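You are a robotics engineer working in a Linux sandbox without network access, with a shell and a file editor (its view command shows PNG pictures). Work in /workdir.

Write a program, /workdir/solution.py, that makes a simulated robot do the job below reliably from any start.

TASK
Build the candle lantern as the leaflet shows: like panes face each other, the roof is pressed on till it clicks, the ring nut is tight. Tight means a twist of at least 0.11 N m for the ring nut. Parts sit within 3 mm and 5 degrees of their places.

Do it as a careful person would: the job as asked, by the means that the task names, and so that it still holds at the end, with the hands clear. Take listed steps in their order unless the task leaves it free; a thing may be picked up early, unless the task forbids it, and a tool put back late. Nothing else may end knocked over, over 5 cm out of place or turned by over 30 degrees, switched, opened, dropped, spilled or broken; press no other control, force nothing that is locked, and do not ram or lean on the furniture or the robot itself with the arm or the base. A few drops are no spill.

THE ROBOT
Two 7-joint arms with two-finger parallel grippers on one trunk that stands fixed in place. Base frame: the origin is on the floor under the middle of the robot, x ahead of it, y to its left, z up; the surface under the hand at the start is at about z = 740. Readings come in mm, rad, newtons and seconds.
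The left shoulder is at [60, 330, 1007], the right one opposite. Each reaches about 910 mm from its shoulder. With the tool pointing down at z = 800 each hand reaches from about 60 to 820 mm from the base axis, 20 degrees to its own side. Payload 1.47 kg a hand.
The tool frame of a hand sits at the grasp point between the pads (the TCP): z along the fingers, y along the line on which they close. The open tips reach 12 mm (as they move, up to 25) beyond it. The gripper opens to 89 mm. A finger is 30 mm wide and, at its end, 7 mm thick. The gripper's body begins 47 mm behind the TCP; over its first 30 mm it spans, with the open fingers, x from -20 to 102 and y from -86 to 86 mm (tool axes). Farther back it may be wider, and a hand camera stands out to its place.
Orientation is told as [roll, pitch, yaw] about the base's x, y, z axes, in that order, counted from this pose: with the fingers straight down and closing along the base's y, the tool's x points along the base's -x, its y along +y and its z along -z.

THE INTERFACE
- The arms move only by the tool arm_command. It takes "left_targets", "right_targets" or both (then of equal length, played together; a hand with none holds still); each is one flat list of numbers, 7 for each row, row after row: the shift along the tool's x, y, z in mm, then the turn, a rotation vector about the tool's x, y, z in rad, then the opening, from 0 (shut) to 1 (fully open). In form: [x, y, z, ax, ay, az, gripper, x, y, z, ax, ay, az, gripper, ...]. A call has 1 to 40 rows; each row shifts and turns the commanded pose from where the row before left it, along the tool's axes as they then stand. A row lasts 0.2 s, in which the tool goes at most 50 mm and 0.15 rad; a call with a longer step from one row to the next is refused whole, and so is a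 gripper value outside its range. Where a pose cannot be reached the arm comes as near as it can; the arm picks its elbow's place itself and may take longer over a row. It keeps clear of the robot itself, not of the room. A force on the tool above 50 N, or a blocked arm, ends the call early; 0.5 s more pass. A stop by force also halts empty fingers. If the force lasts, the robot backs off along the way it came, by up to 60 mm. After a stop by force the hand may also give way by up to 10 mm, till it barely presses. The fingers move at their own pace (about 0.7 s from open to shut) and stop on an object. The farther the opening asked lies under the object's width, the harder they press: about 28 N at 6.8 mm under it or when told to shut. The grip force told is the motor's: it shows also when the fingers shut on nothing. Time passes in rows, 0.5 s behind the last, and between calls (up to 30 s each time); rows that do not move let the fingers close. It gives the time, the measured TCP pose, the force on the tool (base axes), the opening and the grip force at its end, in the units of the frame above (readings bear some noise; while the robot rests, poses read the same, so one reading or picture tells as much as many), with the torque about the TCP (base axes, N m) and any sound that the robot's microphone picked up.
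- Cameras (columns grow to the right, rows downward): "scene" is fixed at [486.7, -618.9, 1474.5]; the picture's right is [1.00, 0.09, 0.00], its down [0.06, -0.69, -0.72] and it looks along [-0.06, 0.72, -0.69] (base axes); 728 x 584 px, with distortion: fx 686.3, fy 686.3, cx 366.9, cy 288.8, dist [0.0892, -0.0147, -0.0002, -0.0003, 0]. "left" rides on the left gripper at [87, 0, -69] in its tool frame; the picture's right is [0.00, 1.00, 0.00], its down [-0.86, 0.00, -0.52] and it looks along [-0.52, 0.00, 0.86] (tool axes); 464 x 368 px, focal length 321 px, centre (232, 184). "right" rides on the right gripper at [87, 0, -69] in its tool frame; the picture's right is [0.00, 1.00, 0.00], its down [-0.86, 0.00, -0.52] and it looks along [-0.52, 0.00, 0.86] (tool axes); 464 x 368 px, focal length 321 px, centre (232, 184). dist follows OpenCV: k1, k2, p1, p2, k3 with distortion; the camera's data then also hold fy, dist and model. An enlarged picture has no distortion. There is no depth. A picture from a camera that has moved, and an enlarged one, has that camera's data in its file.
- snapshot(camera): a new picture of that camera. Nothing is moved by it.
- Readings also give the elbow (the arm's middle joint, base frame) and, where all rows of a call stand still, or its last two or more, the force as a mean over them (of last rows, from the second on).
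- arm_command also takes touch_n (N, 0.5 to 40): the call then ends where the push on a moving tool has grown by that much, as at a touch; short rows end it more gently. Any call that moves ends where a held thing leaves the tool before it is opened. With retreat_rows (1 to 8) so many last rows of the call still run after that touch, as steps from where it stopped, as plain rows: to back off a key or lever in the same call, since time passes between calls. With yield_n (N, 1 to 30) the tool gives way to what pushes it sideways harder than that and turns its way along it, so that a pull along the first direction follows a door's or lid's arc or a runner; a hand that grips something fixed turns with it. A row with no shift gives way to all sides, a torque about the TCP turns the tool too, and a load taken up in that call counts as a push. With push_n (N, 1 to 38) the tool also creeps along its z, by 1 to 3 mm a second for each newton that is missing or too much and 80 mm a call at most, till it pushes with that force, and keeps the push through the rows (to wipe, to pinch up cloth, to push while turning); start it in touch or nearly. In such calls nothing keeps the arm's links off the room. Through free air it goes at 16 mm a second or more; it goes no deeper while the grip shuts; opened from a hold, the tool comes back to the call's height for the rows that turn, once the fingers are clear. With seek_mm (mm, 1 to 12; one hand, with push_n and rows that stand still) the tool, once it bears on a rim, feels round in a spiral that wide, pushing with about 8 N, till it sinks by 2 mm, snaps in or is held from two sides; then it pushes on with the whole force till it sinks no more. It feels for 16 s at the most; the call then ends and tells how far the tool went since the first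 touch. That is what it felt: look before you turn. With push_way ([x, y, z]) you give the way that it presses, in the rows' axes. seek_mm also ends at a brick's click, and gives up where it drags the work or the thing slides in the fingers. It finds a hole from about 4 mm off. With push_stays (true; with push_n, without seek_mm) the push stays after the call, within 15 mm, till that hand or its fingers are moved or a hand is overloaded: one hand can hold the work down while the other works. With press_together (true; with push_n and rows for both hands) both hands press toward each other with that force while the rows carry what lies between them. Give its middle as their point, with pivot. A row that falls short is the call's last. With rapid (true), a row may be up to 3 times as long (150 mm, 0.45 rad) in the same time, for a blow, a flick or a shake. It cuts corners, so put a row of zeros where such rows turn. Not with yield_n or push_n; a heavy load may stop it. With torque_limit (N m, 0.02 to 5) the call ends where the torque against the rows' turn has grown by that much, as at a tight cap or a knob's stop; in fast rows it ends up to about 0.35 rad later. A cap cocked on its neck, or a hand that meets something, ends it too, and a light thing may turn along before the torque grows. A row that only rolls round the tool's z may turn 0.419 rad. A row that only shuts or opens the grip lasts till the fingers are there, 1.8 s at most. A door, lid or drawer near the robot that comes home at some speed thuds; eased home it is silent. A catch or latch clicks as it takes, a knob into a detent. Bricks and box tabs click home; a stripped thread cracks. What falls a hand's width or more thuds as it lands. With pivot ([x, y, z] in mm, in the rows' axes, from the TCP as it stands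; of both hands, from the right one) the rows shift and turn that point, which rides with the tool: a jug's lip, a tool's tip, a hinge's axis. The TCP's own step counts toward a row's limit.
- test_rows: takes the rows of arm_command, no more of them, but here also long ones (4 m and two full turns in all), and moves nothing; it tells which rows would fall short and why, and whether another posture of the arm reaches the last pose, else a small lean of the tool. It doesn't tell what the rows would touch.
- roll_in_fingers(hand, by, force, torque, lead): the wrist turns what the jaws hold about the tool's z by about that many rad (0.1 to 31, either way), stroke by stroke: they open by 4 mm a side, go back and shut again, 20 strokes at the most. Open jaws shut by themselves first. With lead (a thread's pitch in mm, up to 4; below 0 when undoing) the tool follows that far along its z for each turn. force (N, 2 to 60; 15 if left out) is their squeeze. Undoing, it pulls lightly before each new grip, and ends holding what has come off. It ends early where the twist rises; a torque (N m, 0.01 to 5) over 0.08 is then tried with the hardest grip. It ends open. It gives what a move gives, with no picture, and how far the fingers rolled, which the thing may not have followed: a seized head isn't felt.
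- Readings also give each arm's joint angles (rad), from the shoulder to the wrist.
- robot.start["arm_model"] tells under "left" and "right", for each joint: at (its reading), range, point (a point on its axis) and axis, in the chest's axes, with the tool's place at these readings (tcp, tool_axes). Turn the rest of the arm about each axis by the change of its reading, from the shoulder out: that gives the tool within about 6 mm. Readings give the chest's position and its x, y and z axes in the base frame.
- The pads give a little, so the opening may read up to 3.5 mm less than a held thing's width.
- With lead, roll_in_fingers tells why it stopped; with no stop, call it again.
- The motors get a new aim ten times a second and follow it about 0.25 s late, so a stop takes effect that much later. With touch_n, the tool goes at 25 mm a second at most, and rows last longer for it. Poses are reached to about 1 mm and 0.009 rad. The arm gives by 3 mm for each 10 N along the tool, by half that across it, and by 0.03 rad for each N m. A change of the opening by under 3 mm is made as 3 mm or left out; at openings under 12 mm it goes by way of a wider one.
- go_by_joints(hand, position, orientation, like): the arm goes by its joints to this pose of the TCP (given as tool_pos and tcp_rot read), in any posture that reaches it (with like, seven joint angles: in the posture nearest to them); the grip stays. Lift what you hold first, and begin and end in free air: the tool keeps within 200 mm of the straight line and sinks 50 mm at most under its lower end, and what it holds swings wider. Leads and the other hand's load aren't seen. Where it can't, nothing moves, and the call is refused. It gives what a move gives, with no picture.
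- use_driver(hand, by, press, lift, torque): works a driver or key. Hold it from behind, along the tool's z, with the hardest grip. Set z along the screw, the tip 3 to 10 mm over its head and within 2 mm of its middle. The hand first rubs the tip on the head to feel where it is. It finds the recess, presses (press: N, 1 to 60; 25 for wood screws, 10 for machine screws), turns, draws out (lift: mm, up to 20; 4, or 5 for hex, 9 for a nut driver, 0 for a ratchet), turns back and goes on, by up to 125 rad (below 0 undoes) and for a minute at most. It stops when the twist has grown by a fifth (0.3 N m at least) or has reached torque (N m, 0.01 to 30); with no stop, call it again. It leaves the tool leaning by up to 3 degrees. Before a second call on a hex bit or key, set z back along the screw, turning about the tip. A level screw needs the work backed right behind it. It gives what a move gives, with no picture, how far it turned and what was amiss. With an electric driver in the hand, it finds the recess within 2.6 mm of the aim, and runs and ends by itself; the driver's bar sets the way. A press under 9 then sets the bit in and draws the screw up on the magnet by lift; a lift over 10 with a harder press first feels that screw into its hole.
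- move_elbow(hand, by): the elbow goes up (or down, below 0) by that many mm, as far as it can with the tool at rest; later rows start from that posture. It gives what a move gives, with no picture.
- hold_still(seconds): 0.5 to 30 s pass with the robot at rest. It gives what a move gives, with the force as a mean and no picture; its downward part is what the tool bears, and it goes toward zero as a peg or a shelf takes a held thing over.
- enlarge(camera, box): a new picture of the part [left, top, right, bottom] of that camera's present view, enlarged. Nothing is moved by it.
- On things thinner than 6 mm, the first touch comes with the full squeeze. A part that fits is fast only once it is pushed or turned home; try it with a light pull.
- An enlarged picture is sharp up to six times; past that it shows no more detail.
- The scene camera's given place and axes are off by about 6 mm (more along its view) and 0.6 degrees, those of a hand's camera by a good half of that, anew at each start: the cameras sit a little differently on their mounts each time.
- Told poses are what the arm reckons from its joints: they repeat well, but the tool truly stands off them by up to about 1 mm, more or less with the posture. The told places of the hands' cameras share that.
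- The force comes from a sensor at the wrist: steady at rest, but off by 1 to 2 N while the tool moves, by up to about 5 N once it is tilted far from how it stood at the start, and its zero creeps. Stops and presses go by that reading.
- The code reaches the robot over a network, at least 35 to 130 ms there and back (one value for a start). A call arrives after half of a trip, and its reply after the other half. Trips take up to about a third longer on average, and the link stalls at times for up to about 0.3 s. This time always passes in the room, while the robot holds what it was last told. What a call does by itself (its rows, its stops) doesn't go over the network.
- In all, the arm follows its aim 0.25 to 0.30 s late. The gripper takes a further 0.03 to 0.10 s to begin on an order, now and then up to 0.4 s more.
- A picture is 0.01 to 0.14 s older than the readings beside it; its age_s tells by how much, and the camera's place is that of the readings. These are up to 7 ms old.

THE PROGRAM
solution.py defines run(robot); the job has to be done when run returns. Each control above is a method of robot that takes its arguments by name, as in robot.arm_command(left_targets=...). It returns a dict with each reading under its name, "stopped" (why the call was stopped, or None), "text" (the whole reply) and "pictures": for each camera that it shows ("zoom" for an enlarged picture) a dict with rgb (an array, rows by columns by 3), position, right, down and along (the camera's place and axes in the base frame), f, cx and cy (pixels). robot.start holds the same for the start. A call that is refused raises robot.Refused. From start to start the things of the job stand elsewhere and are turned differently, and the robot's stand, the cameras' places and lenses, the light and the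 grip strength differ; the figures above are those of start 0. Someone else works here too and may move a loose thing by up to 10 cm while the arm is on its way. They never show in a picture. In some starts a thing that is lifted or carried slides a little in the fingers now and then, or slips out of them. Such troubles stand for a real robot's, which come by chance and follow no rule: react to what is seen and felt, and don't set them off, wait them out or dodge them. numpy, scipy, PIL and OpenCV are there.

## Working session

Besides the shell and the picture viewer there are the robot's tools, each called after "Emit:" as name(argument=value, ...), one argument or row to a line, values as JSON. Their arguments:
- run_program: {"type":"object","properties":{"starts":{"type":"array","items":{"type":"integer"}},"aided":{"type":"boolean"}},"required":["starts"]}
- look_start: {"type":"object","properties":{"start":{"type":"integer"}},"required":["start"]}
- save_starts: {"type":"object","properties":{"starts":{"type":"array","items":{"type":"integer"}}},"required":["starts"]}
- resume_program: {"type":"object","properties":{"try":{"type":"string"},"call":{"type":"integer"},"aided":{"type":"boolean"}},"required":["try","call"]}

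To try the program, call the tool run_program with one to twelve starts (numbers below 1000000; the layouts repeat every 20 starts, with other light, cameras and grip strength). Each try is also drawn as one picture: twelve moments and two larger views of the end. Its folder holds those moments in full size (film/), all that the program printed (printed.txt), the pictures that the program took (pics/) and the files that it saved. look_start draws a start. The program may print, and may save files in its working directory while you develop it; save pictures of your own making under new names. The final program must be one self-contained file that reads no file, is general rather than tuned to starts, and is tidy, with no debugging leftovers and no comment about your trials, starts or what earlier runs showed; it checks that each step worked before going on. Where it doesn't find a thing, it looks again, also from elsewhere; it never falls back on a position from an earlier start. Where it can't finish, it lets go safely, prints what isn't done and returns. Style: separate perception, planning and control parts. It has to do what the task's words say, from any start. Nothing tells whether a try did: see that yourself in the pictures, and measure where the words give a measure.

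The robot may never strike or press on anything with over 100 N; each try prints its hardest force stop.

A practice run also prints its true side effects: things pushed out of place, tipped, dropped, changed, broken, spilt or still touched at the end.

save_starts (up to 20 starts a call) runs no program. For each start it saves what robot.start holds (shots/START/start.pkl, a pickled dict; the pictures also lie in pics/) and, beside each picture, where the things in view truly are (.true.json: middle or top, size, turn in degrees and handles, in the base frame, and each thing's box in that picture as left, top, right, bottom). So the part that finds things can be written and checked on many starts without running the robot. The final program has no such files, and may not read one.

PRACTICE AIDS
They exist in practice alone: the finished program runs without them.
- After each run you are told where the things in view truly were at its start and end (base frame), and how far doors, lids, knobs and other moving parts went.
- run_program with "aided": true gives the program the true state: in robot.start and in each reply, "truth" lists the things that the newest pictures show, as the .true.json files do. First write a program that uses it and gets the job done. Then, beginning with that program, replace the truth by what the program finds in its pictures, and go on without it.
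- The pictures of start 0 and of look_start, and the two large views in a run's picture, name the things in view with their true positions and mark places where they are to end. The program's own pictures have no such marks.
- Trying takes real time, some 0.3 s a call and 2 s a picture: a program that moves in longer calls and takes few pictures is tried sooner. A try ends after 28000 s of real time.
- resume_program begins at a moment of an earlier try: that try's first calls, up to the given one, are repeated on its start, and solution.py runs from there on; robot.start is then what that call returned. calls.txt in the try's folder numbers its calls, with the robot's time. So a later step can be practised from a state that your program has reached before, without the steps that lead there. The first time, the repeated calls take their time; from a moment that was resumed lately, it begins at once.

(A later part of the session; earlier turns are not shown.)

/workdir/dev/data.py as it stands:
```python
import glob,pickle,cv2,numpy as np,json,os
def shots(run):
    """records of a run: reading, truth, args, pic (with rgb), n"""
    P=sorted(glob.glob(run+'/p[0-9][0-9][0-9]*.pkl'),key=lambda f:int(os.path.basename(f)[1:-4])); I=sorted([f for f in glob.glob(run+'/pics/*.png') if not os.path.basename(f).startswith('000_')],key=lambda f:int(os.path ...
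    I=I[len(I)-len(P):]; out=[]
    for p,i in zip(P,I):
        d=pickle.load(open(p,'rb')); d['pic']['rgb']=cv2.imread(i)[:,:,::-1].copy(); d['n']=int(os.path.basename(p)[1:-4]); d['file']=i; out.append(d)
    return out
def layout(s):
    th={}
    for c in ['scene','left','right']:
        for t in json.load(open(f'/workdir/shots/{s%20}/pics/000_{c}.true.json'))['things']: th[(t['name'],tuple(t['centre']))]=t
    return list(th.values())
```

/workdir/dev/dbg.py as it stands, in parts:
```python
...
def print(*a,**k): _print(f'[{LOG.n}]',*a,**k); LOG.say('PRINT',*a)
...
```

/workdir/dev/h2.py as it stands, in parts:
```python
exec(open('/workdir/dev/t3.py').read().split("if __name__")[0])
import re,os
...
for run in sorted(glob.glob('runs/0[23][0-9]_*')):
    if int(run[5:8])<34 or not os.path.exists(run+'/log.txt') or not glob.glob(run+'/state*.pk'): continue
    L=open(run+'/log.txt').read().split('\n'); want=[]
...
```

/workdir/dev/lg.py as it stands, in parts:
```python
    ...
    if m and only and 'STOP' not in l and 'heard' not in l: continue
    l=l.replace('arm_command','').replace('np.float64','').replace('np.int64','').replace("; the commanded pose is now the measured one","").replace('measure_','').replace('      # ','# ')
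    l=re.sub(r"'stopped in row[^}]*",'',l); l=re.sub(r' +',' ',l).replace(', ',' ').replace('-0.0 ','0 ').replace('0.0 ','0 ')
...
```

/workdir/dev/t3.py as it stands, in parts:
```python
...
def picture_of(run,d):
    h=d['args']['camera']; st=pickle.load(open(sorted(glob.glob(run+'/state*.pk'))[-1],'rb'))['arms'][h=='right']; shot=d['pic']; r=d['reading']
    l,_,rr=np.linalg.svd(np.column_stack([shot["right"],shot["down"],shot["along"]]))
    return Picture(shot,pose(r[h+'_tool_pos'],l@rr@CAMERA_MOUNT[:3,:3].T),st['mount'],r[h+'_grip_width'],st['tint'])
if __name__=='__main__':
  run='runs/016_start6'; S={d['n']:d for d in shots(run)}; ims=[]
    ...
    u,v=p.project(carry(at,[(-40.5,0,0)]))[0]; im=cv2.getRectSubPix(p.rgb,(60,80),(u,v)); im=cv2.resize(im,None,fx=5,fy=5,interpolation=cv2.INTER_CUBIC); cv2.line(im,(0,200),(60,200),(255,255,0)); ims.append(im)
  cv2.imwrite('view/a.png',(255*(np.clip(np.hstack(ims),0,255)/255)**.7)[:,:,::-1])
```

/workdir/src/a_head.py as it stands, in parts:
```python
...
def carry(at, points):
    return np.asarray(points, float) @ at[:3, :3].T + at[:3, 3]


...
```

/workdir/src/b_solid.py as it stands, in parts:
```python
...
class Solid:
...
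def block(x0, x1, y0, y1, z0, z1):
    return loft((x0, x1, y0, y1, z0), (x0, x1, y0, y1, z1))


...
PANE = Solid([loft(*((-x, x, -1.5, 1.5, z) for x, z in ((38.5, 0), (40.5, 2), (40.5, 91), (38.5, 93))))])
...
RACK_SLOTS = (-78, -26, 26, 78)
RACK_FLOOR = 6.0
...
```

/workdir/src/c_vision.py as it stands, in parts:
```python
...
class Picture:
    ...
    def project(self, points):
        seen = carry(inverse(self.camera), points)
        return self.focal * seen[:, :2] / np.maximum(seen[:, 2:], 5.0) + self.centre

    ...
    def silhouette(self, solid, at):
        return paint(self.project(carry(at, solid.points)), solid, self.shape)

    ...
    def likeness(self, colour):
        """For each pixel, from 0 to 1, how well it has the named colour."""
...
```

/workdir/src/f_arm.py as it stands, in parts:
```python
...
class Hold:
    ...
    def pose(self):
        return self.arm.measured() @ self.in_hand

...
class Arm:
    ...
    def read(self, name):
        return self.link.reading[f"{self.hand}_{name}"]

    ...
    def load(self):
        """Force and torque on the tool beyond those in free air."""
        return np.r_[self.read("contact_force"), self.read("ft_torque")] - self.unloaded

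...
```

Emit:
run_program(
  starts=[0,1,2,3,4,5,6,7,8,10,13,16],
  aided=true,
)

```text
start 0: the program ran to its end; ended at 135 s after 114 calls; force stops 0; side effects: none; picture: runs/042_start0/film.png
truly, at the start (base frame, mm): lantern frame middle [506.0, 11.0, 794.0], turned 123.0 degrees; votive cup middle [387.0, 96.0, 754.0], turned -173.0 degrees; votive candle middle [357.0, 21.0, 767.0], turned 155.0 degrees; orange glass pane middle [474.0, 288.0, 792.0], turned 0.0 degrees; green glass pane middle [474.0, 184.0, 792.0], turned 0.0 degrees; orange glass pane middle [474.0, 236.0, 792.0], turned 0.0 degrees; green glass pane middle [474.0, 132.0, 792.0], turned 0.0 degrees; copper cowl middle [334.0, -99.0, 746.0], turned 159.0 degrees; lantern roof middle [455.0, -146.0, 778.0], turned 173.0 degrees; ring nut middle [303.0, -190.0, 748.0], turned -139.0 degrees; leaflet middle [771.0, -38.0, 873.0], turned -73.0 degrees
truly, at the end (base frame, mm): lantern frame middle [506.0, 11.0, 794.0], turned 123.0 degrees; votive cup middle [387.0, 96.0, 754.0], turned -173.0 degrees; votive candle middle [357.0, 21.0, 767.0], turned 155.0 degrees; orange glass pane middle [474.0, 288.0, 792.0], turned 0.0 degrees; green glass pane middle [566.0, 255.0, 757.0], turned -146.0 degrees; orange glass pane middle [634.0, 325.0, 741.0], turned 165.0 degrees; green glass pane middle [474.0, 130.0, 793.0], turned 0.0 degrees; copper cowl middle [334.0, -99.0, 746.0], turned 159.0 degrees; lantern roof middle [455.0, -146.0, 778.0], turned 173.0 degrees; ring nut middle [303.0, -190.0, 748.0], turned -139.0 degrees; short yellow pillar candle middle [852.0, 567.0, 770.0], turned -75.0 degrees; leaflet middle [771.0, -38.0, 873.0], turned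 -73.0 degrees
o 1st way [([160.0, 114.0, 1.0], 165.0, 90)]
g 1st way [([92.0, 44.0, 17.0], -146.0, 98), ([-0.0, -81.0, 53.0], 0.0, 4)]

start 1: the program ran to its end; ended at 189 s after 136 calls; force stops 0; side effects: none; picture: runs/042_start1/film.png
truly, at the start (base frame, mm): lantern frame middle [435.0, -139.0, 794.0], turned 112.0 degrees; votive cup middle [336.0, 177.0, 754.0], turned -31.0 degrees; votive candle middle [321.0, 78.0, 767.0], turned -43.0 degrees; orange glass pane middle [424.0, 188.0, 792.0], turned 0.0 degrees; green glass pane middle [424.0, 84.0, 792.0], turned 0.0 degrees; orange glass pane middle [424.0, 136.0, 792.0], turned 0.0 degrees; green glass pane middle [424.0, 32.0, 792.0], turned 0.0 degrees; copper cowl middle [292.0, -8.0, 746.0], turned 16.0 degrees; lantern roof middle [280.0, -227.0, 778.0], turned 4.0 degrees; ring nut middle [445.0, -314.0, 748.0], turned -160.0 degrees; leaflet middle [673.0, -64.0, 873.0], turned -96.0 degrees
truly, at the end (base frame, mm): lantern frame middle [435.0, -139.0, 794.0], turned 112.0 degrees; votive cup middle [336.0, 177.0, 754.0], turned -31.0 degrees; votive candle middle [322.0, 79.0, 767.0], turned -44.0 degrees; orange glass pane middle [418.0, -97.0, 798.0], turned 22.0 degrees; green glass pane middle [424.0, 82.0, 793.0], turned 0.0 degrees; orange glass pane middle [434.0, 95.0, 812.0], turned -12.0 degrees; green glass pane middle [339.0, 8.0, 762.0], turned 69.0 degrees; lantern roof middle [280.0, -227.0, 778.0], turned 4.0 degrees; ring nut middle [445.0, -314.0, 748.0], turned -160.0 degrees; leaflet middle [673.0, -64.0, 873.0], turned -96.0 degrees
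o 2nd way [([10.0, -16.0, 72.0], -12.0, 14)]
g 1st way [([0.0, -29.0, 53.0], 0.0, 4), ([-85.0, -103.0, 22.0], 69.0, 98)]

start 2: the program ran to its end; ended at 174 s after 123 calls; force stops 0; side effects: none; picture: runs/042_start2/film.png
truly, at the start (base frame, mm): lantern frame middle [617.0, 29.0, 794.0], turned -112.0 degrees; votive cup middle [522.0, 407.0, 754.0], turned 24.0 degrees; votive candle middle [332.0, 17.0, 767.0], turned -139.0 degrees; orange glass pane middle [524.0, 338.0, 792.0], turned 0.0 degrees; green glass pane middle [524.0, 234.0, 792.0], turned 0.0 degrees; orange glass pane middle [524.0, 286.0, 792.0], turned 0.0 degrees; green glass pane middle [524.0, 182.0, 792.0], turned 0.0 degrees; copper cowl middle [495.0, 66.0, 746.0], turned 170.0 degrees; lantern roof middle [483.0, -179.0, 778.0], turned -61.0 degrees; ring nut middle [417.0, 91.0, 748.0], turned 53.0 degrees
truly, at the end (base frame, mm): lantern frame middle [617.0, 29.0, 794.0], turned -112.0 degrees; orange glass pane middle [574.0, 46.0, 798.0], turned -112.0 degrees; green glass pane middle [634.0, 71.0, 798.0], turned 158.0 degrees; orange glass pane middle [587.0, 142.0, 758.0], turned -79.0 degrees; green glass pane middle [525.0, 184.0, 793.0], turned 0.0 degrees; copper cowl middle [495.0, 66.0, 746.0], turned 170.0 degrees; lantern roof middle [483.0, -179.0, 778.0], turned -61.0 degrees; leaflet middle [849.0, 126.0, 873.0], turned -89.0 degrees
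o 2nd way [([63.0, -119.0, 18.0], -79.0, 90)]
[120] ['File "solution.py", line 1367, in move', 'File "solution.py", line 1345, in play', 'File "solution.py", line 1351, in heed'] <run_path>.Setback: the part slipped out of the fingers

start 3: the program ran to its end; ended at 178 s after 135 calls; force stops 0; side effects: none; picture: runs/042_start3/film.png
truly, at the start (base frame, mm): lantern frame middle [574.0, -33.0, 794.0], turned 168.0 degrees; votive cup middle [610.0, 170.0, 754.0], turned 102.0 degrees; votive candle middle [395.0, -165.0, 767.0], turned -73.0 degrees; orange glass pane middle [524.0, 238.0, 792.0], turned 0.0 degrees; green glass pane middle [524.0, 134.0, 792.0], turned 0.0 degrees; orange glass pane middle [524.0, 186.0, 792.0], turned 0.0 degrees; green glass pane middle [524.0, 82.0, 792.0], turned 0.0 degrees; copper cowl middle [487.0, -214.0, 746.0], turned 100.0 degrees; lantern roof middle [404.0, -10.0, 778.0], turned 112.0 degrees; ring nut middle [498.0, -322.0, 748.0], turned -113.0 degrees
truly, at the end (base frame, mm): lantern frame middle [574.0, -33.0, 794.0], turned 168.0 degrees; votive cup middle [610.0, 171.0, 754.0], turned 102.0 degrees; votive candle middle [395.0, -165.0, 767.0], turned -73.0 degrees; orange glass pane middle [680.0, 332.0, 741.0], turned -142.0 degrees; green glass pane middle [584.0, 12.0, 798.0], turned -12.0 degrees; orange glass pane middle [524.0, 186.0, 792.0], turned 0.0 degrees; green glass pane middle [558.0, 79.0, 767.0], turned -19.0 degrees; copper cowl middle [487.0, -214.0, 746.0], turned 100.0 degrees; lantern roof middle [404.0, -10.0, 778.0], turned 112.0 degrees; ring nut middle [498.0, -322.0, 748.0], turned -113.0 degrees; leaflet middle [809.0, 47.0, 873.0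], turned -74.0 degrees
o 1st way [([156.0, 172.0, 1.0], -142.0, 90)]
g 2nd way [([34.0, -81.0, 27.0], -19.0, 90)]

start 4: the program ran to its end; ended at 178 s after 132 calls; force stops 0; side effects: none; picture: runs/042_start4/film.png
truly, at the start (base frame, mm): lantern frame middle [455.0, 30.0, 794.0], turned 66.0 degrees; votive cup middle [530.0, -114.0, 754.0], turned -38.0 degrees; votive candle middle [295.0, 150.0, 767.0], turned 75.0 degrees; orange glass pane middle [474.0, 288.0, 792.0], turned 0.0 degrees; green glass pane middle [474.0, 184.0, 792.0], turned 0.0 degrees; orange glass pane middle [474.0, 236.0, 792.0], turned 0.0 degrees; green glass pane middle [474.0, 132.0, 792.0], turned 0.0 degrees; copper cowl middle [433.0, -282.0, 746.0], turned -3.0 degrees; lantern roof middle [349.0, -155.0, 778.0], turned 70.0 degrees; ring nut middle [331.0, 19.0, 748.0], turned -32.0 degrees
truly, at the end (base frame, mm): lantern frame middle [455.0, 30.0, 794.0], turned 66.0 degrees; votive cup middle [530.0, -114.0, 754.0], turned -38.0 degrees; votive candle middle [295.0, 150.0, 767.0], turned 75.0 degrees; orange glass pane middle [468.0, 296.0, 812.0], turned -1.0 degrees; green glass pane middle [478.0, 151.0, 806.0], turned 0.0 degrees; orange glass pane middle [413.0, 48.0, 798.0], turned 66.0 degrees; green glass pane middle [474.0, 130.0, 793.0], turned 0.0 degrees; copper cowl middle [433.0, -282.0, 746.0], turned -3.0 degrees; lantern roof middle [349.0, -155.0, 778.0], turned 70.0 degrees; ring nut middle [331.0, 19.0, 748.0], turned -32.0 degrees; leaflet middle [741.0, 53.0, 873.0], turned -90.0 degrees
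o 2nd near [([-5.0, 85.0, 72.0], -1.0, 0)]
g 1st near [([5.0, -60.0, 66.0], 0.0, 33), ([1.0, -81.0, 53.0], 0.0, 4)]

start 5: the program ran to its end; ended at 137 s after 113 calls; force stops 0; side effects: none; picture: runs/042_start5/film.png
truly, at the start (base frame, mm): lantern frame middle [362.0, 71.0, 794.0], turned -99.0 degrees; votive cup middle [564.0, 456.0, 754.0], turned -9.0 degrees; votive candle middle [576.0, 268.0, 767.0], turned 41.0 degrees; orange glass pane middle [474.0, 338.0, 792.0], turned 0.0 degrees; green glass pane middle [474.0, 234.0, 792.0], turned 0.0 degrees; orange glass pane middle [474.0, 286.0, 792.0], turned 0.0 degrees; green glass pane middle [474.0, 182.0, 792.0], turned 0.0 degrees; copper cowl middle [453.0, -72.0, 746.0], turned 117.0 degrees; lantern roof middle [323.0, -94.0, 778.0], turned -13.0 degrees; ring nut middle [588.0, 90.0, 748.0], turned -139.0 degrees
truly, at the end (base frame, mm): lantern frame middle [362.0, 71.0, 794.0], turned -99.0 degrees; votive cup middle [564.0, 456.0, 754.0], turned -9.0 degrees; votive candle middle [576.0, 268.0, 767.0], turned 41.0 degrees; orange glass pane middle [426.0, 68.0, 786.0], turned 89.0 degrees; green glass pane middle [477.0, 268.0, 806.0], turned 0.0 degrees; orange glass pane middle [474.0, 289.0, 793.0], turned 0.0 degrees; green glass pane middle [474.0, 182.0, 792.0], turned 0.0 degrees; copper cowl middle [453.0, -72.0, 746.0], turned 117.0 degrees; lantern roof middle [323.0, -94.0, 778.0], turned -13.0 degrees; ring nut middle [588.0, 90.0, 748.0], turned -139.0 degrees; leaflet middle [773.0, 12.0, 873.0], turned -78.0 degrees
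o 1st way [([-48.0, -192.0, 46.0], 89.0, 174)]
g 1st near [([3.0, 8.0, 66.0], 0.0, 32)]

start 6: the program ran to its end; ended at 189 s after 151 calls; force stops 0; side effects: none; picture: runs/042_start6/film.png
truly, at the start (base frame, mm): lantern frame middle [443.0, -34.0, 794.0], turned 170.0 degrees; votive cup middle [339.0, 108.0, 754.0], turned -108.0 degrees; votive candle middle [391.0, 295.0, 767.0], turned -77.0 degrees; orange glass pane middle [424.0, 238.0, 792.0], turned 0.0 degrees; green glass pane middle [424.0, 134.0, 792.0], turned 0.0 degrees; orange glass pane middle [424.0, 186.0, 792.0], turned 0.0 degrees; green glass pane middle [424.0, 82.0, 792.0], turned 0.0 degrees; copper cowl middle [368.0, -379.0, 746.0], turned -91.0 degrees; lantern roof middle [462.0, -247.0, 778.0], turned 12.0 degrees; ring nut middle [237.0, 160.0, 748.0], turned 178.0 degrees; leaflet middle [730.0, 1.0, 873.0], turned -102.0 degrees
truly, at the end (base frame, mm): lantern frame middle [443.0, -34.0, 794.0], turned 170.0 degrees; votive cup middle [339.0, 108.0, 754.0], turned -108.0 degrees; votive candle middle [391.0, 295.0, 767.0], turned -77.0 degrees; orange glass pane middle [398.0, -26.0, 798.0], turned 80.0 degrees; green glass pane middle [424.0, 89.0, 767.0], turned 1.0 degrees; orange glass pane middle [550.0, 106.0, 741.0], turned 123.0 degrees; green glass pane middle [451.0, 11.0, 799.0], turned -10.0 degrees; copper cowl middle [368.0, -379.0, 746.0], turned -91.0 degrees; lantern roof middle [462.0, -247.0, 778.0], turned 12.0 degrees; ring nut middle [237.0, 160.0, 748.0], turned 178.0 degrees; leaflet middle [730.0, 1.0, 873.0], turned -102.0 degrees
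o 2nd way [([125.0, -56.0, 1.0], 123.0, 90)]
g 2nd near [([-1.0, -73.0, 27.0], 1.0, 90)]

start 7: the program ran to its end; ended at 182 s after 131 calls; force stops 0; side effects: none; picture: runs/042_start7/film.png
truly, at the start (base frame, mm): lantern frame middle [531.0, 140.0, 794.0], turned 72.0 degrees; votive cup middle [395.0, 56.0, 754.0], turned -175.0 degrees; votive candle middle [306.0, 332.0, 767.0], turned -41.0 degrees; orange glass pane middle [474.0, 388.0, 792.0], turned 0.0 degrees; green glass pane middle [474.0, 284.0, 792.0], turned 0.0 degrees; orange glass pane middle [474.0, 336.0, 792.0], turned 0.0 degrees; green glass pane middle [474.0, 232.0, 792.0], turned 0.0 degrees; copper cowl middle [396.0, 157.0, 746.0], turned 71.0 degrees; lantern roof middle [512.0, -51.0, 778.0], turned 2.0 degrees; ring nut middle [302.0, -39.0, 748.0], turned 95.0 degrees; leaflet middle [757.0, 65.0, 873.0], turned -96.0 degrees
truly, at the end (base frame, mm): lantern frame middle [531.0, 140.0, 794.0], turned 72.0 degrees; votive cup middle [395.0, 56.0, 754.0], turned -175.0 degrees; votive candle middle [306.0, 332.0, 767.0], turned -41.0 degrees; orange glass pane middle [487.0, 154.0, 799.0], turned -108.0 degrees; green glass pane middle [473.0, 257.0, 801.0], turned 0.0 degrees; orange glass pane middle [475.0, 344.0, 812.0], turned 0.0 degrees; green glass pane middle [474.0, 230.0, 793.0], turned 0.0 degrees; copper cowl middle [396.0, 157.0, 746.0], turned 71.0 degrees; lantern roof middle [512.0, -51.0, 778.0], turned 2.0 degrees; ring nut middle [302.0, -39.0, 748.0], turned 95.0 degrees; leaflet middle [757.0, 65.0, 873.0], turned -96.0 degrees
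o 2nd near [([3.0, 35.0, 72.0], 0.0, 0)]
g 1st near [([1.0, -52.0, 61.0], 0.0, 37), ([2.0, -79.0, 53.0], 0.0, 4)]

start 8: the program ran to its end; ended at 202 s after 152 calls; force stops 0; side effects: none; picture: runs/042_start8/film.png
truly, at the start (base frame, mm): lantern frame middle [542.0, 101.0, 794.0], turned -91.0 degrees; votive cup middle [407.0, 363.0, 754.0], turned 128.0 degrees; votive candle middle [415.0, 237.0, 767.0], turned -164.0 degrees; orange glass pane middle [524.0, 388.0, 792.0], turned 0.0 degrees; green glass pane middle [524.0, 284.0, 792.0], turned 0.0 degrees; orange glass pane middle [524.0, 336.0, 792.0], turned 0.0 degrees; green glass pane middle [524.0, 232.0, 792.0], turned 0.0 degrees; copper cowl middle [376.0, 105.0, 746.0], turned -73.0 degrees; lantern roof middle [607.0, -67.0, 778.0], turned 60.0 degrees; ring nut middle [413.0, -41.0, 748.0], turned -61.0 degrees; leaflet middle [807.0, 30.0, 873.0], turned -91.0 degrees
truly, at the end (base frame, mm): lantern frame middle [541.0, 101.0, 794.0], turned -91.0 degrees; votive cup middle [407.0, 363.0, 754.0], turned 128.0 degrees; votive candle middle [415.0, 237.0, 767.0], turned -164.0 degrees; orange glass pane middle [496.0, 101.0, 798.0], turned -91.0 degrees; green glass pane middle [486.0, 292.0, 767.0], turned 90.0 degrees; orange glass pane middle [524.0, 339.0, 793.0], turned 0.0 degrees; green glass pane middle [542.0, 147.0, 798.0], turned -1.0 degrees; copper cowl middle [376.0, 105.0, 746.0], turned -73.0 degrees; lantern roof middle [607.0, -67.0, 778.0], turned 60.0 degrees; ring nut middle [413.0, -41.0, 748.0], turned -61.0 degrees; leaflet middle [807.0, 30.0, 873.0], turned -91.0 degrees
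o 2nd near [([2.0, 25.0, 53.0], 0.0, 4)]
g 2nd way [([-36.0, -17.0, 27.0], 90.0, 90)]

start 10: the program ran to its end; ended at 204 s after 153 calls; force stops 0; side effects: none; picture: runs/042_start10/film.png
truly, at the start (base frame, mm): lantern frame middle [335.0, -62.0, 794.0], turned -166.0 degrees; votive cup middle [321.0, -280.0, 754.0], turned -64.0 degrees; votive candle middle [440.0, -49.0, 767.0], turned -164.0 degrees; orange glass pane middle [424.0, 238.0, 792.0], turned 0.0 degrees; green glass pane middle [424.0, 134.0, 792.0], turned 0.0 degrees; orange glass pane middle [424.0, 186.0, 792.0], turned 0.0 degrees; green glass pane middle [424.0, 82.0, 792.0], turned 0.0 degrees; copper cowl middle [350.0, -181.0, 746.0], turned -81.0 degrees; lantern roof middle [570.0, -222.0, 778.0], turned -87.0 degrees; ring nut middle [470.0, -283.0, 748.0], turned 120.0 degrees
truly, at the end (base frame, mm): lantern frame middle [335.0, -62.0, 794.0], turned -166.0 degrees; votive cup middle [321.0, -280.0, 754.0], turned -64.0 degrees; votive candle middle [440.0, -49.0, 767.0], turned -164.0 degrees; orange glass pane middle [324.0, -18.0, 798.0], turned 14.0 degrees; green glass pane middle [392.0, 2.0, 785.0], turned -51.0 degrees; orange glass pane middle [426.0, 245.0, 767.0], turned 0.0 degrees; green glass pane middle [291.0, -73.0, 798.0], turned -76.0 degrees; copper cowl middle [350.0, -181.0, 746.0], turned -81.0 degrees; lantern roof middle [570.0, -222.0, 778.0], turned -87.0 degrees; ring nut middle [470.0, -283.0, 748.0], turned 120.0 degrees; leaflet middle [757.0, -23.0, 873.0], turned -91.0 degrees
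o 2nd near [([2.0, 85.0, 27.0], 0.0, 90)]
g 2nd way [([-32.0, -158.0, 45.0], -51.0, 17)]

start 13: the program ran to its end; ended at 161 s after 132 calls; force stops 0; side effects: none; picture: runs/042_start13/film.png
truly, at the start (base frame, mm): lantern frame middle [545.0, -22.0, 794.0], turned -85.0 degrees; votive cup middle [361.0, 21.0, 754.0], turned 113.0 degrees; votive candle middle [340.0, 261.0, 767.0], turned -110.0 degrees; orange glass pane middle [524.0, 238.0, 792.0], turned 0.0 degrees; green glass pane middle [524.0, 134.0, 792.0], turned 0.0 degrees; orange glass pane middle [524.0, 186.0, 792.0], turned 0.0 degrees; green glass pane middle [524.0, 82.0, 792.0], turned 0.0 degrees; copper cowl middle [421.0, -163.0, 746.0], turned 112.0 degrees; lantern roof middle [583.0, -248.0, 778.0], turned 100.0 degrees; ring nut middle [443.0, -289.0, 748.0], turned 12.0 degrees; leaflet middle [808.0, -51.0, 873.0], turned -99.0 degrees
truly, at the end (base frame, mm): lantern frame middle [545.0, -23.0, 794.0], turned -85.0 degrees; votive cup middle [361.0, 21.0, 754.0], turned 113.0 degrees; votive candle middle [340.0, 261.0, 767.0], turned -110.0 degrees; orange glass pane middle [500.0, -28.0, 798.0], turned 95.0 degrees; green glass pane middle [524.0, 134.0, 792.0], turned 0.0 degrees; orange glass pane middle [525.0, 189.0, 793.0], turned 0.0 degrees; green glass pane middle [534.0, 67.0, 774.0], turned 5.0 degrees; copper cowl middle [421.0, -163.0, 746.0], turned 112.0 degrees; lantern roof middle [583.0, -248.0, 778.0], turned 100.0 degrees; ring nut middle [443.0, -289.0, 748.0], turned 12.0 degrees; leaflet middle [808.0, -51.0, 873.0], turned -99.0 degrees
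o 2nd near [([1.0, 28.0, 53.0], 0.0, 4)]
g 1st way [([10.0, -94.0, 34.0], 5.0, 50)]

start 16: the program ran to its end; ended at 165 s after 131 calls; force stops 0; side effects: none; picture: runs/042_start16/film.png
truly, at the start (base frame, mm): lantern frame middle [553.0, -12.0, 794.0], turned -70.0 degrees; votive cup middle [406.0, -162.0, 754.0], turned 113.0 degrees; votive candle middle [394.0, 139.0, 767.0], turned -56.0 degrees; orange glass pane middle [474.0, 238.0, 792.0], turned 0.0 degrees; green glass pane middle [474.0, 134.0, 792.0], turned 0.0 degrees; orange glass pane middle [474.0, 186.0, 792.0], turned 0.0 degrees; green glass pane middle [474.0, 82.0, 792.0], turned 0.0 degrees; copper cowl middle [358.0, 50.0, 746.0], turned 21.0 degrees; lantern roof middle [559.0, -230.0, 778.0], turned 108.0 degrees; ring nut middle [313.0, -261.0, 748.0], turned -34.0 degrees; leaflet middle [756.0, -138.0, 873.0], turned -89.0 degrees
truly, at the end (base frame, mm): lantern frame middle [553.0, -12.0, 794.0], turned -70.0 degrees; votive cup middle [406.0, -162.0, 754.0], turned 113.0 degrees; votive candle middle [394.0, 139.0, 767.0], turned -56.0 degrees; orange glass pane middle [469.0, 287.0, 758.0], turned 0.0 degrees; green glass pane middle [475.0, 134.0, 792.0], turned 0.0 degrees; orange glass pane middle [474.0, 186.0, 792.0], turned 0.0 degrees; green glass pane middle [538.0, 31.0, 798.0], turned 20.0 degrees; copper cowl middle [358.0, 50.0, 746.0], turned 21.0 degrees; lantern roof middle [559.0, -230.0, 778.0], turned 108.0 degrees; ring nut middle [313.0, -261.0, 748.0], turned -34.0 degrees
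o 1st near [([-5.0, 126.0, 18.0], 0.0, 110)]
g 2nd near []
```

```bash
cd /workdir && cat > dev/h3.py <<'EOF'
exec(open('/workdir/dev/t3.py').read().split("if __name__")[0])
import os
def drops():
    for run in sorted(glob.glob('runs/042_*'),key=lambda r:int(r.split('start')[1])):
        D=[pickle.load(open(f,'rb')) for f in sorted(glob.glob(run+'/drop*.pk'))]
        if not D: continue
        S=shots(run)
        for st,col in zip(D,('orange','green')):
            s=[d for d in S if d['n']>st['n']][:11]; T={}
            for d in s[:10]: T.update({tuple(t['centre']):t for t in d['truth'] if col in t['name']})
            odd=[t for t in T.values() if t['tilt']>5 or abs(t['centre'][2]-792)>2 and abs(t['centre'][2]-798)>1]
            yield run,st,col,s,odd
if __name__=='__main__':
    ims=[]
    for run,st,col,s,odd in drops():
        if not odd: continue
        p=picture_of(run,s[10]); u,v=p.project([odd[0]['centre']])[0]
        im=cv2.getRectSubPix((255*(np.clip(p.rgb,0,255)/255)**.7).astype(np.uint8),(230,230),(u,v)).copy()
        cv2.putText(im,f"{run.split('start')[1]}{col[0]} t{odd[0]['tilt']}",(3,14),0,.5,(255,255,0),1,cv2.LINE_AA); ims.append(im)
    while len(ims)%7: ims.append(ims[0]*0)
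    cv2.imwrite('view/a.png',np.vstack([np.hstack(ims[i:i+7]) for i in range(0,len(ims),7)])[:,:,::-1])
EOF
python3 dev/h3.py
```

```text
(no output)
```

View /workdir/view/a.png

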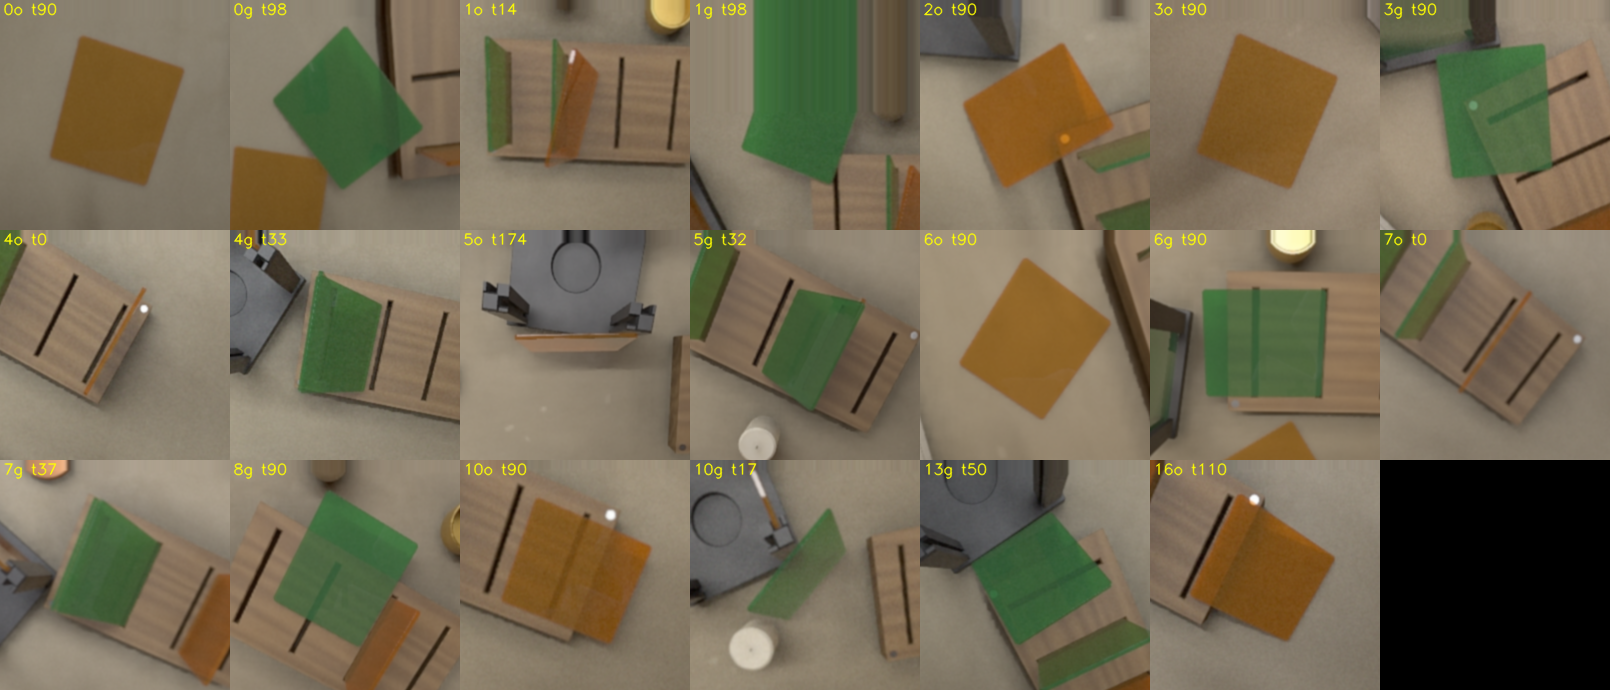

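```bash
cd /workdir && cat > dev/h4.py <<'EOF'
exec(open('/workdir/dev/h3.py').read().split("if __name__")[0])
def ratios(pictures,rack):
    slots=[rack@pose((0,y,RACK_FLOOR)) for y in RACK_SLOTS]; votes,weights=np.zeros((4,2)),np.zeros(4); upper=Solid([block(-36,36,-1.5,1.5,25,90)]); top=np.zeros((4,2))
    for p in pictures:
        Ls=[p.likeness(c) for c in('orange','green')]; covers=[p.silhouette(PANE,s) for s in slots]
        for k,s in enumerate(slots):
            own=(p.silhouette(upper,s)>0)&~np.any(covers[:k]+covers[k+1:],axis=0)&(p.hidden==0)
            votes[k]+=[L[own].sum() for L in Ls]; weights[k]+=own.sum()
    return slots,votes/np.maximum(weights,1)[:,None],weights
def report(tag,pics,S,rack):
    T={tuple(t['centre']):t for d in S for t in d['truth'] if 'pane' in t['name']}
    slots,r,w=ratios(pics,rack)
    for s,rr,ww in zip(slots,r,w):
        m=carry(s,PANE.middle); real=[t for t in T.values() if np.linalg.norm((t['centre']-m)[:2])<12 and abs(t['centre'][2]-m[2])<11 and abs(t['centre'][1]-m[1])<6]
        (R if real else F).append((round(rr.max(),2),tag,int(ww)))
R,F=[],[]
for run,st,col,s,odd in drops():
    report(run[5:]+col[0],[picture_of(run,d) for d in s[:4]],s[:10],st['rack'])
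for run in sorted(glob.glob('runs/041_*')+glob.glob('runs/038_*')+glob.glob('runs/034_*')):
    S=shots(run); st=pickle.load(open(sorted(glob.glob(run+'/state*.pk'))[0],'rb')); s=[d for d in S if d['n']<=st['n'] and 'box' not in d['args']][:4]
    report(run[5:],[picture_of(run,d) for d in s],s,st['rack'])
print('real',len(R),sorted(R)[:12]); print('phantom',len(F),sorted(F)[::-1][:12])
EOF
python3 dev/h4.py | sed 's/np.float64//g'
```

```text
Traceback (most recent call last):
  File "/workdir/dev/h4.py", line 1, in <module>
    exec(open('/workdir/dev/h3.py').read().split("if __name__")[0])
    ~~~~^^^^^^^^^^^^^^^^^^^^^^^^^^^^^^^^^^^^^^^^^^^^^^^^^^^^^^^^^^^
  File "<string>", line 1
    exec(open('/workdir/dev/t3.py').read().split("
                                                 ^
SyntaxError: unterminated string literal (detected at line 1)
```

```bash
cd /workdir && ls && wc -l src/*.py && cat mk.sh && ls runs | tail -30
```

```text
__pycache__
dev
mk.sh
old
pics
runs
shots
solution.py
src
start0
view
   85 src/a_head.py
  136 src/b_solid.py
  420 src/c_vision.py
  304 src/d_bench.py
  237 src/e_plan.py
  262 src/f_arm.py
  368 src/g_job.py
 1812 total
#!/bin/bash
# mk.sh [extra dev files]: development build;  mk.sh final: the program alone
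cd /workdir
if [ "$1" = final ]; then cat src/*.py > solution.py; else cat src/*.py dev/dbg.py "$@" > solution.py; fi
python3 -m py_compile solution.py && wc -l solution.py
038_start1008
038_start1009
038_start1010
038_start1011
039_start1011
040_start1011
041_start1009
041_start1011
041_start1012
041_start1013
041_start1014
041_start1015
041_start1016
041_start1017
041_start1018
041_start1019
041_start51
041_start63
042_start0
042_start1
042_start10
042_start13
042_start16
042_start2
042_start3
042_start4
042_start5
042_start6
042_start7
042_start8
```

```bash
cd /workdir && cat src/a_head.py src/b_solid.py
```

```text
"""Builds the candle lantern of the leaflet: cup, candle, panes, roof, cowl and ring nut.

Units are mm, rad and N. A pose is a 4 x 4 matrix in the base frame unless it says otherwise.
"""
import itertools
from collections import namedtuple
from functools import cache, cached_property

import cv2
import numpy as np
from scipy.spatial import ConvexHull
from scipy.spatial.transform import Rotation

# ======================================================================================
# Geometry
# ======================================================================================

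X, Y, Z = np.eye(3)
HANDS = ("left", "right")
TOOL_DOWN = np.diag([-1.0, 1.0, -1.0])


def turn(vector):
    return Rotation.from_rotvec(np.asarray(vector, float)).as_matrix()


def turn_vector(matrix):
    return Rotation.from_matrix(matrix[:3, :3]).as_rotvec()


def pose(position=(0, 0, 0), axes=np.eye(3)):
    result = np.eye(4)
    result[:3, :3], result[:3, 3] = axes, position
    return result


def upright(x, y, z, yaw=0.0):
    return pose((x, y, z), turn(yaw * Z))


def inverse(at):
    return pose(-at[:3, :3].T @ at[:3, 3], at[:3, :3].T)


def carry(at, points):
    return np.asarray(points, float) @ at[:3, :3].T + at[:3, 3]


def shifted(at, by):
    return pose(at[:3, 3] + by, at[:3, :3])


def turned(at, point, yaw):
    """A pose turned about the vertical through a point."""
    return upright(point[0], point[1], 0, yaw) @ pose((-point[0], -point[1], 0)) @ at


def yaw_of(at):
    return np.arctan2(at[1, 0], at[0, 0])


def tilt_of(at):
    return np.arccos(np.clip(at[2, 2], -1, 1))


def wrap(angle, period=2 * np.pi):
    return (angle + period / 2) % period - period / 2


def apart(a, b):
    """Distance and angle between two poses."""
    return np.linalg.norm(a[:3, 3] - b[:3, 3]), np.linalg.norm(turn_vector(a[:3, :3].T @ b[:3, :3]))


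def tool_pose(position, heading, lean=(0, 0, 0)):
    """A hand leant from straight down and turned about the vertical; at heading 0 its camera is on the robot's side."""
    return pose(position, turn(heading * Z) @ turn(lean) @ TOOL_DOWN)


def heading_and_lean(tool):
    _, _, z, w = Rotation.from_matrix(tool[:3, :3] @ TOOL_DOWN).as_quat()
    heading = wrap(2 * np.arctan2(z, w))
    return heading, turn_vector(turn(-heading * Z) @ tool[:3, :3] @ TOOL_DOWN)


# ======================================================================================
# Shapes: every part is a union of convex pieces, with its foot at z = 0
# ======================================================================================

class Solid:
    def __init__(self, pieces):
        self.pieces = [np.asarray(piece, float) for piece in pieces]
        self.points = np.vstack(self.pieces)
        ends = np.cumsum([len(piece) for piece in self.pieces])
        self.spans = list(zip(np.r_[0, ends[:-1]], ends))
        self.middle = (self.points.min(0) + self.points.max(0)) / 2

    @cached_property
    def faces(self):
        return np.unique(ConvexHull(self.points).equations.round(4), axis=0)

    def distance(self, points):
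        """Lower bound of each point's distance from the solid's hull; negative inside."""
        return (points @ self.faces[:, :3].T + self.faces[:, 3]).max(1)


def loft(*levels):
    """Corners of a stack of rectangles, each given as (x0, x1, y0, y1, z)."""
    return np.array([(x, y, z) for x0, x1, y0, y1, z in levels for x in (x0, x1) for y in (y0, y1)], float)


def block(x0, x1, y0, y1, z0, z1):
    return loft((x0, x1, y0, y1, z0), (x0, x1, y0, y1, z1))


def lathe(*levels, sides=40):
    """Corners of a round body, given as (radius, z) levels."""
    angles = np.arange(sides) * 2 * np.pi / sides
    return np.array([(r * np.cos(a), r * np.sin(a), z) for r, z in levels for a in angles])


def hoop(radius, thickness, height, segments=20):
    """Convex segments of a ring that stands in the x-z plane."""
    section = lathe((thickness / 2, 0), sides=10) + radius * X
    cuts = [section @ turn(a * Y).T + height * Z for a in np.linspace(0, 2 * np.pi, segments + 1)]
    return [np.vstack(pair) for pair in zip(cuts, cuts[1:])]


def square(half, z):
    return -half, half, -half, half, z


def post_pieces():
    lip = loft((36.2, 41.2, 47.9, 52.2, 12), (36.2, 41.2, 47.9, 52.2, 104.6), (36.2, 41.2, 49.4, 51, 108))
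    return [loft((41, 52.2, 41, 52.2, 12), (41, 52.2, 41, 52.2, 104.6), (42.8, 51, 42.8, 51, 108)),
            loft((36.2, 44.2, 36.2, 44.2, 12), (36.2, 44.2, 36.2, 44.2, 104.6), (36.2, 42.7, 36.2, 42.7, 108)),
            lip, lip[:, [1, 0, 2]]]


QUARTERS = np.arange(4) * np.pi / 2
BASE = Solid([loft(square(55, 0), square(55, 11.8))])
POST = Solid(post_pieces())
FRAME = Solid(BASE.pieces + [piece @ turn(yaw * Z).T for yaw in QUARTERS for piece in POST.pieces])
CUP = Solid([lathe((19.2, 0), (20.05, 1), (20.05, 28))])
CANDLE = Solid([lathe((16, 0), (17.03, 1.5), (17.03, 52.4), (15, 54))])
PANE = Solid([loft(*((-x, x, -1.5, 1.5, z) for x, z in ((38.5, 0), (40.5, 2), (40.5, 91), (38.5, 93))))])
ROOF = Solid([loft(square(55.6, 0), square(55.6, 10.3), square(25, 34.3)), lathe((22, 34.3), (22, 56))])
STUD = Solid([lathe((3, 56), (3, 76), sides=8)])
COWL = Solid([lathe((28.05, 0), (28.05, 9), (5, 12))])
NUT = Solid([lathe((11.02, 0), (11.02, 10.8), (6.7, 13.6))] + hoop(13.05, 6.2, 27.5))
RACK = Solid([block(-52.5, 52.5, -100, 100, 0, 24)])
RACK_SLOTS = (-78, -26, 26, 78)
RACK_FLOOR = 6.0

# How a pane that has slid back into its slot may stand: leaning, or cocked with its lower edge on the slot's end.
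ASKEW = [pose(axes=turn(side * 0.04 * X)) for side in (1, -1)] + [
    pose(side * (41.5 - 18 / np.tan(angle)) * X, turn(-side * angle * Y)) @ pose(side * 38.5 * X)
    for angle in np.radians([12.5, 14, 16, 18, 21, 24, 28]) for side in (1, -1)]

# `symmetry` is the turn after which the upright part looks the same, 0 for a round one; `rests` are its poses on the
# table, the usual one first.
Kind = namedtuple("Kind", "name solid colour symmetry rests")
ON_FOOT = np.eye(4)
NUT_ON_SIDE = pose((0, 21.2, 13.6), turn(np.radians(105) * X))
CANDLE_ON_SIDE = pose((0, 27, 17), turn(np.pi / 2 * X))
PANE_FLAT = pose((0, 46.5, 1.5), turn(np.pi / 2 * X))
KINDS = {kind.name: kind for kind in (
    Kind("frame", FRAME, "dark", np.pi / 2, [ON_FOOT]),
    Kind("roof", ROOF, "dark", np.pi / 2, [ON_FOOT]),
    Kind("cup", CUP, "brass", 0, [ON_FOOT]),
    Kind("candle", CANDLE, "pale", 0, [ON_FOOT, CANDLE_ON_SIDE]),
    Kind("cowl", COWL, "copper", 0, [ON_FOOT]),
    Kind("nut", NUT, "brass", np.pi, [NUT_ON_SIDE, ON_FOOT]),
    Kind("rack", RACK, "rack", np.pi, [ON_FOOT]),
    Kind("orange pane", PANE, "orange", np.pi, [PANE_FLAT]),
    Kind("green pane", PANE, "green", np.pi, [PANE_FLAT]))}

ORDER = ["cup", "candle", "orange pane", "orange pane", "green pane", "green pane", "roof", "cowl", "nut"]

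# Heights of a part's foot in the frame: when it is home, and where it may first meet something on its way in.
Seat = namedtuple("Seat", "home mouth")
SEATS = {CUP: Seat(6.5, 11.8), CANDLE: Seat(9.0, 34.5), PANE: Seat(11.8, 108.0),
         ROOF: Seat(100.0, 108.0), COWL: Seat(156.0, 176.0), NUT: Seat(168.0, 176.0)}
PANE_OFFSET = 46.05

TABLE = 740.0
FULL_OPENING = 88.9


def finger_advance(width):
    """How much farther the finger tips reach at this opening than when fully open."""
    return np.sqrt(55.0 ** 2 - (width / 2 - 9) ** 2) - 42.04


def finger_reach(width):
    return 12.0 + finger_advance(width)


def both_fingers(pieces, width):
    pieces = [piece + (0, width / 2, finger_advance(width)) for piece in pieces]
    return pieces + [piece * (1, -1, 1) for piece in pieces]


def finger_plate(half_width, y0, y1, tip, corner):
    outline = [(side * (half_width - corner + corner * np.cos(a)), tip - corner + corner * np.sin(a))
               for side in (1, -1) for a in np.linspace(0, np.pi / 2, 5)]
    return np.array([(x, y, z) for x, z in outline + [(half_width, -25), (-half_width, -25)] for y in (y0, y1)])


def finger_tips(width):
    """The pads and their plates in the tool frame, exact enough to calibrate a camera on."""
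    return Solid(both_fingers([finger_plate(14.76, 0.08, 2.5, 10.72, 2.87),
                               finger_plate(16.02, 2.08, 7.03, 11.97, 3.94)], width))


def finger_roots(width):
    """Bounds of the fingers' backs and links in the tool frame."""
    return Solid(both_fingers([block(-17, 17, 5, 14, -27, -4), block(-20, 20, -2, 23, -42, -24),
                               block(-20, 20, 8, 40, -56, -36)], width))
```

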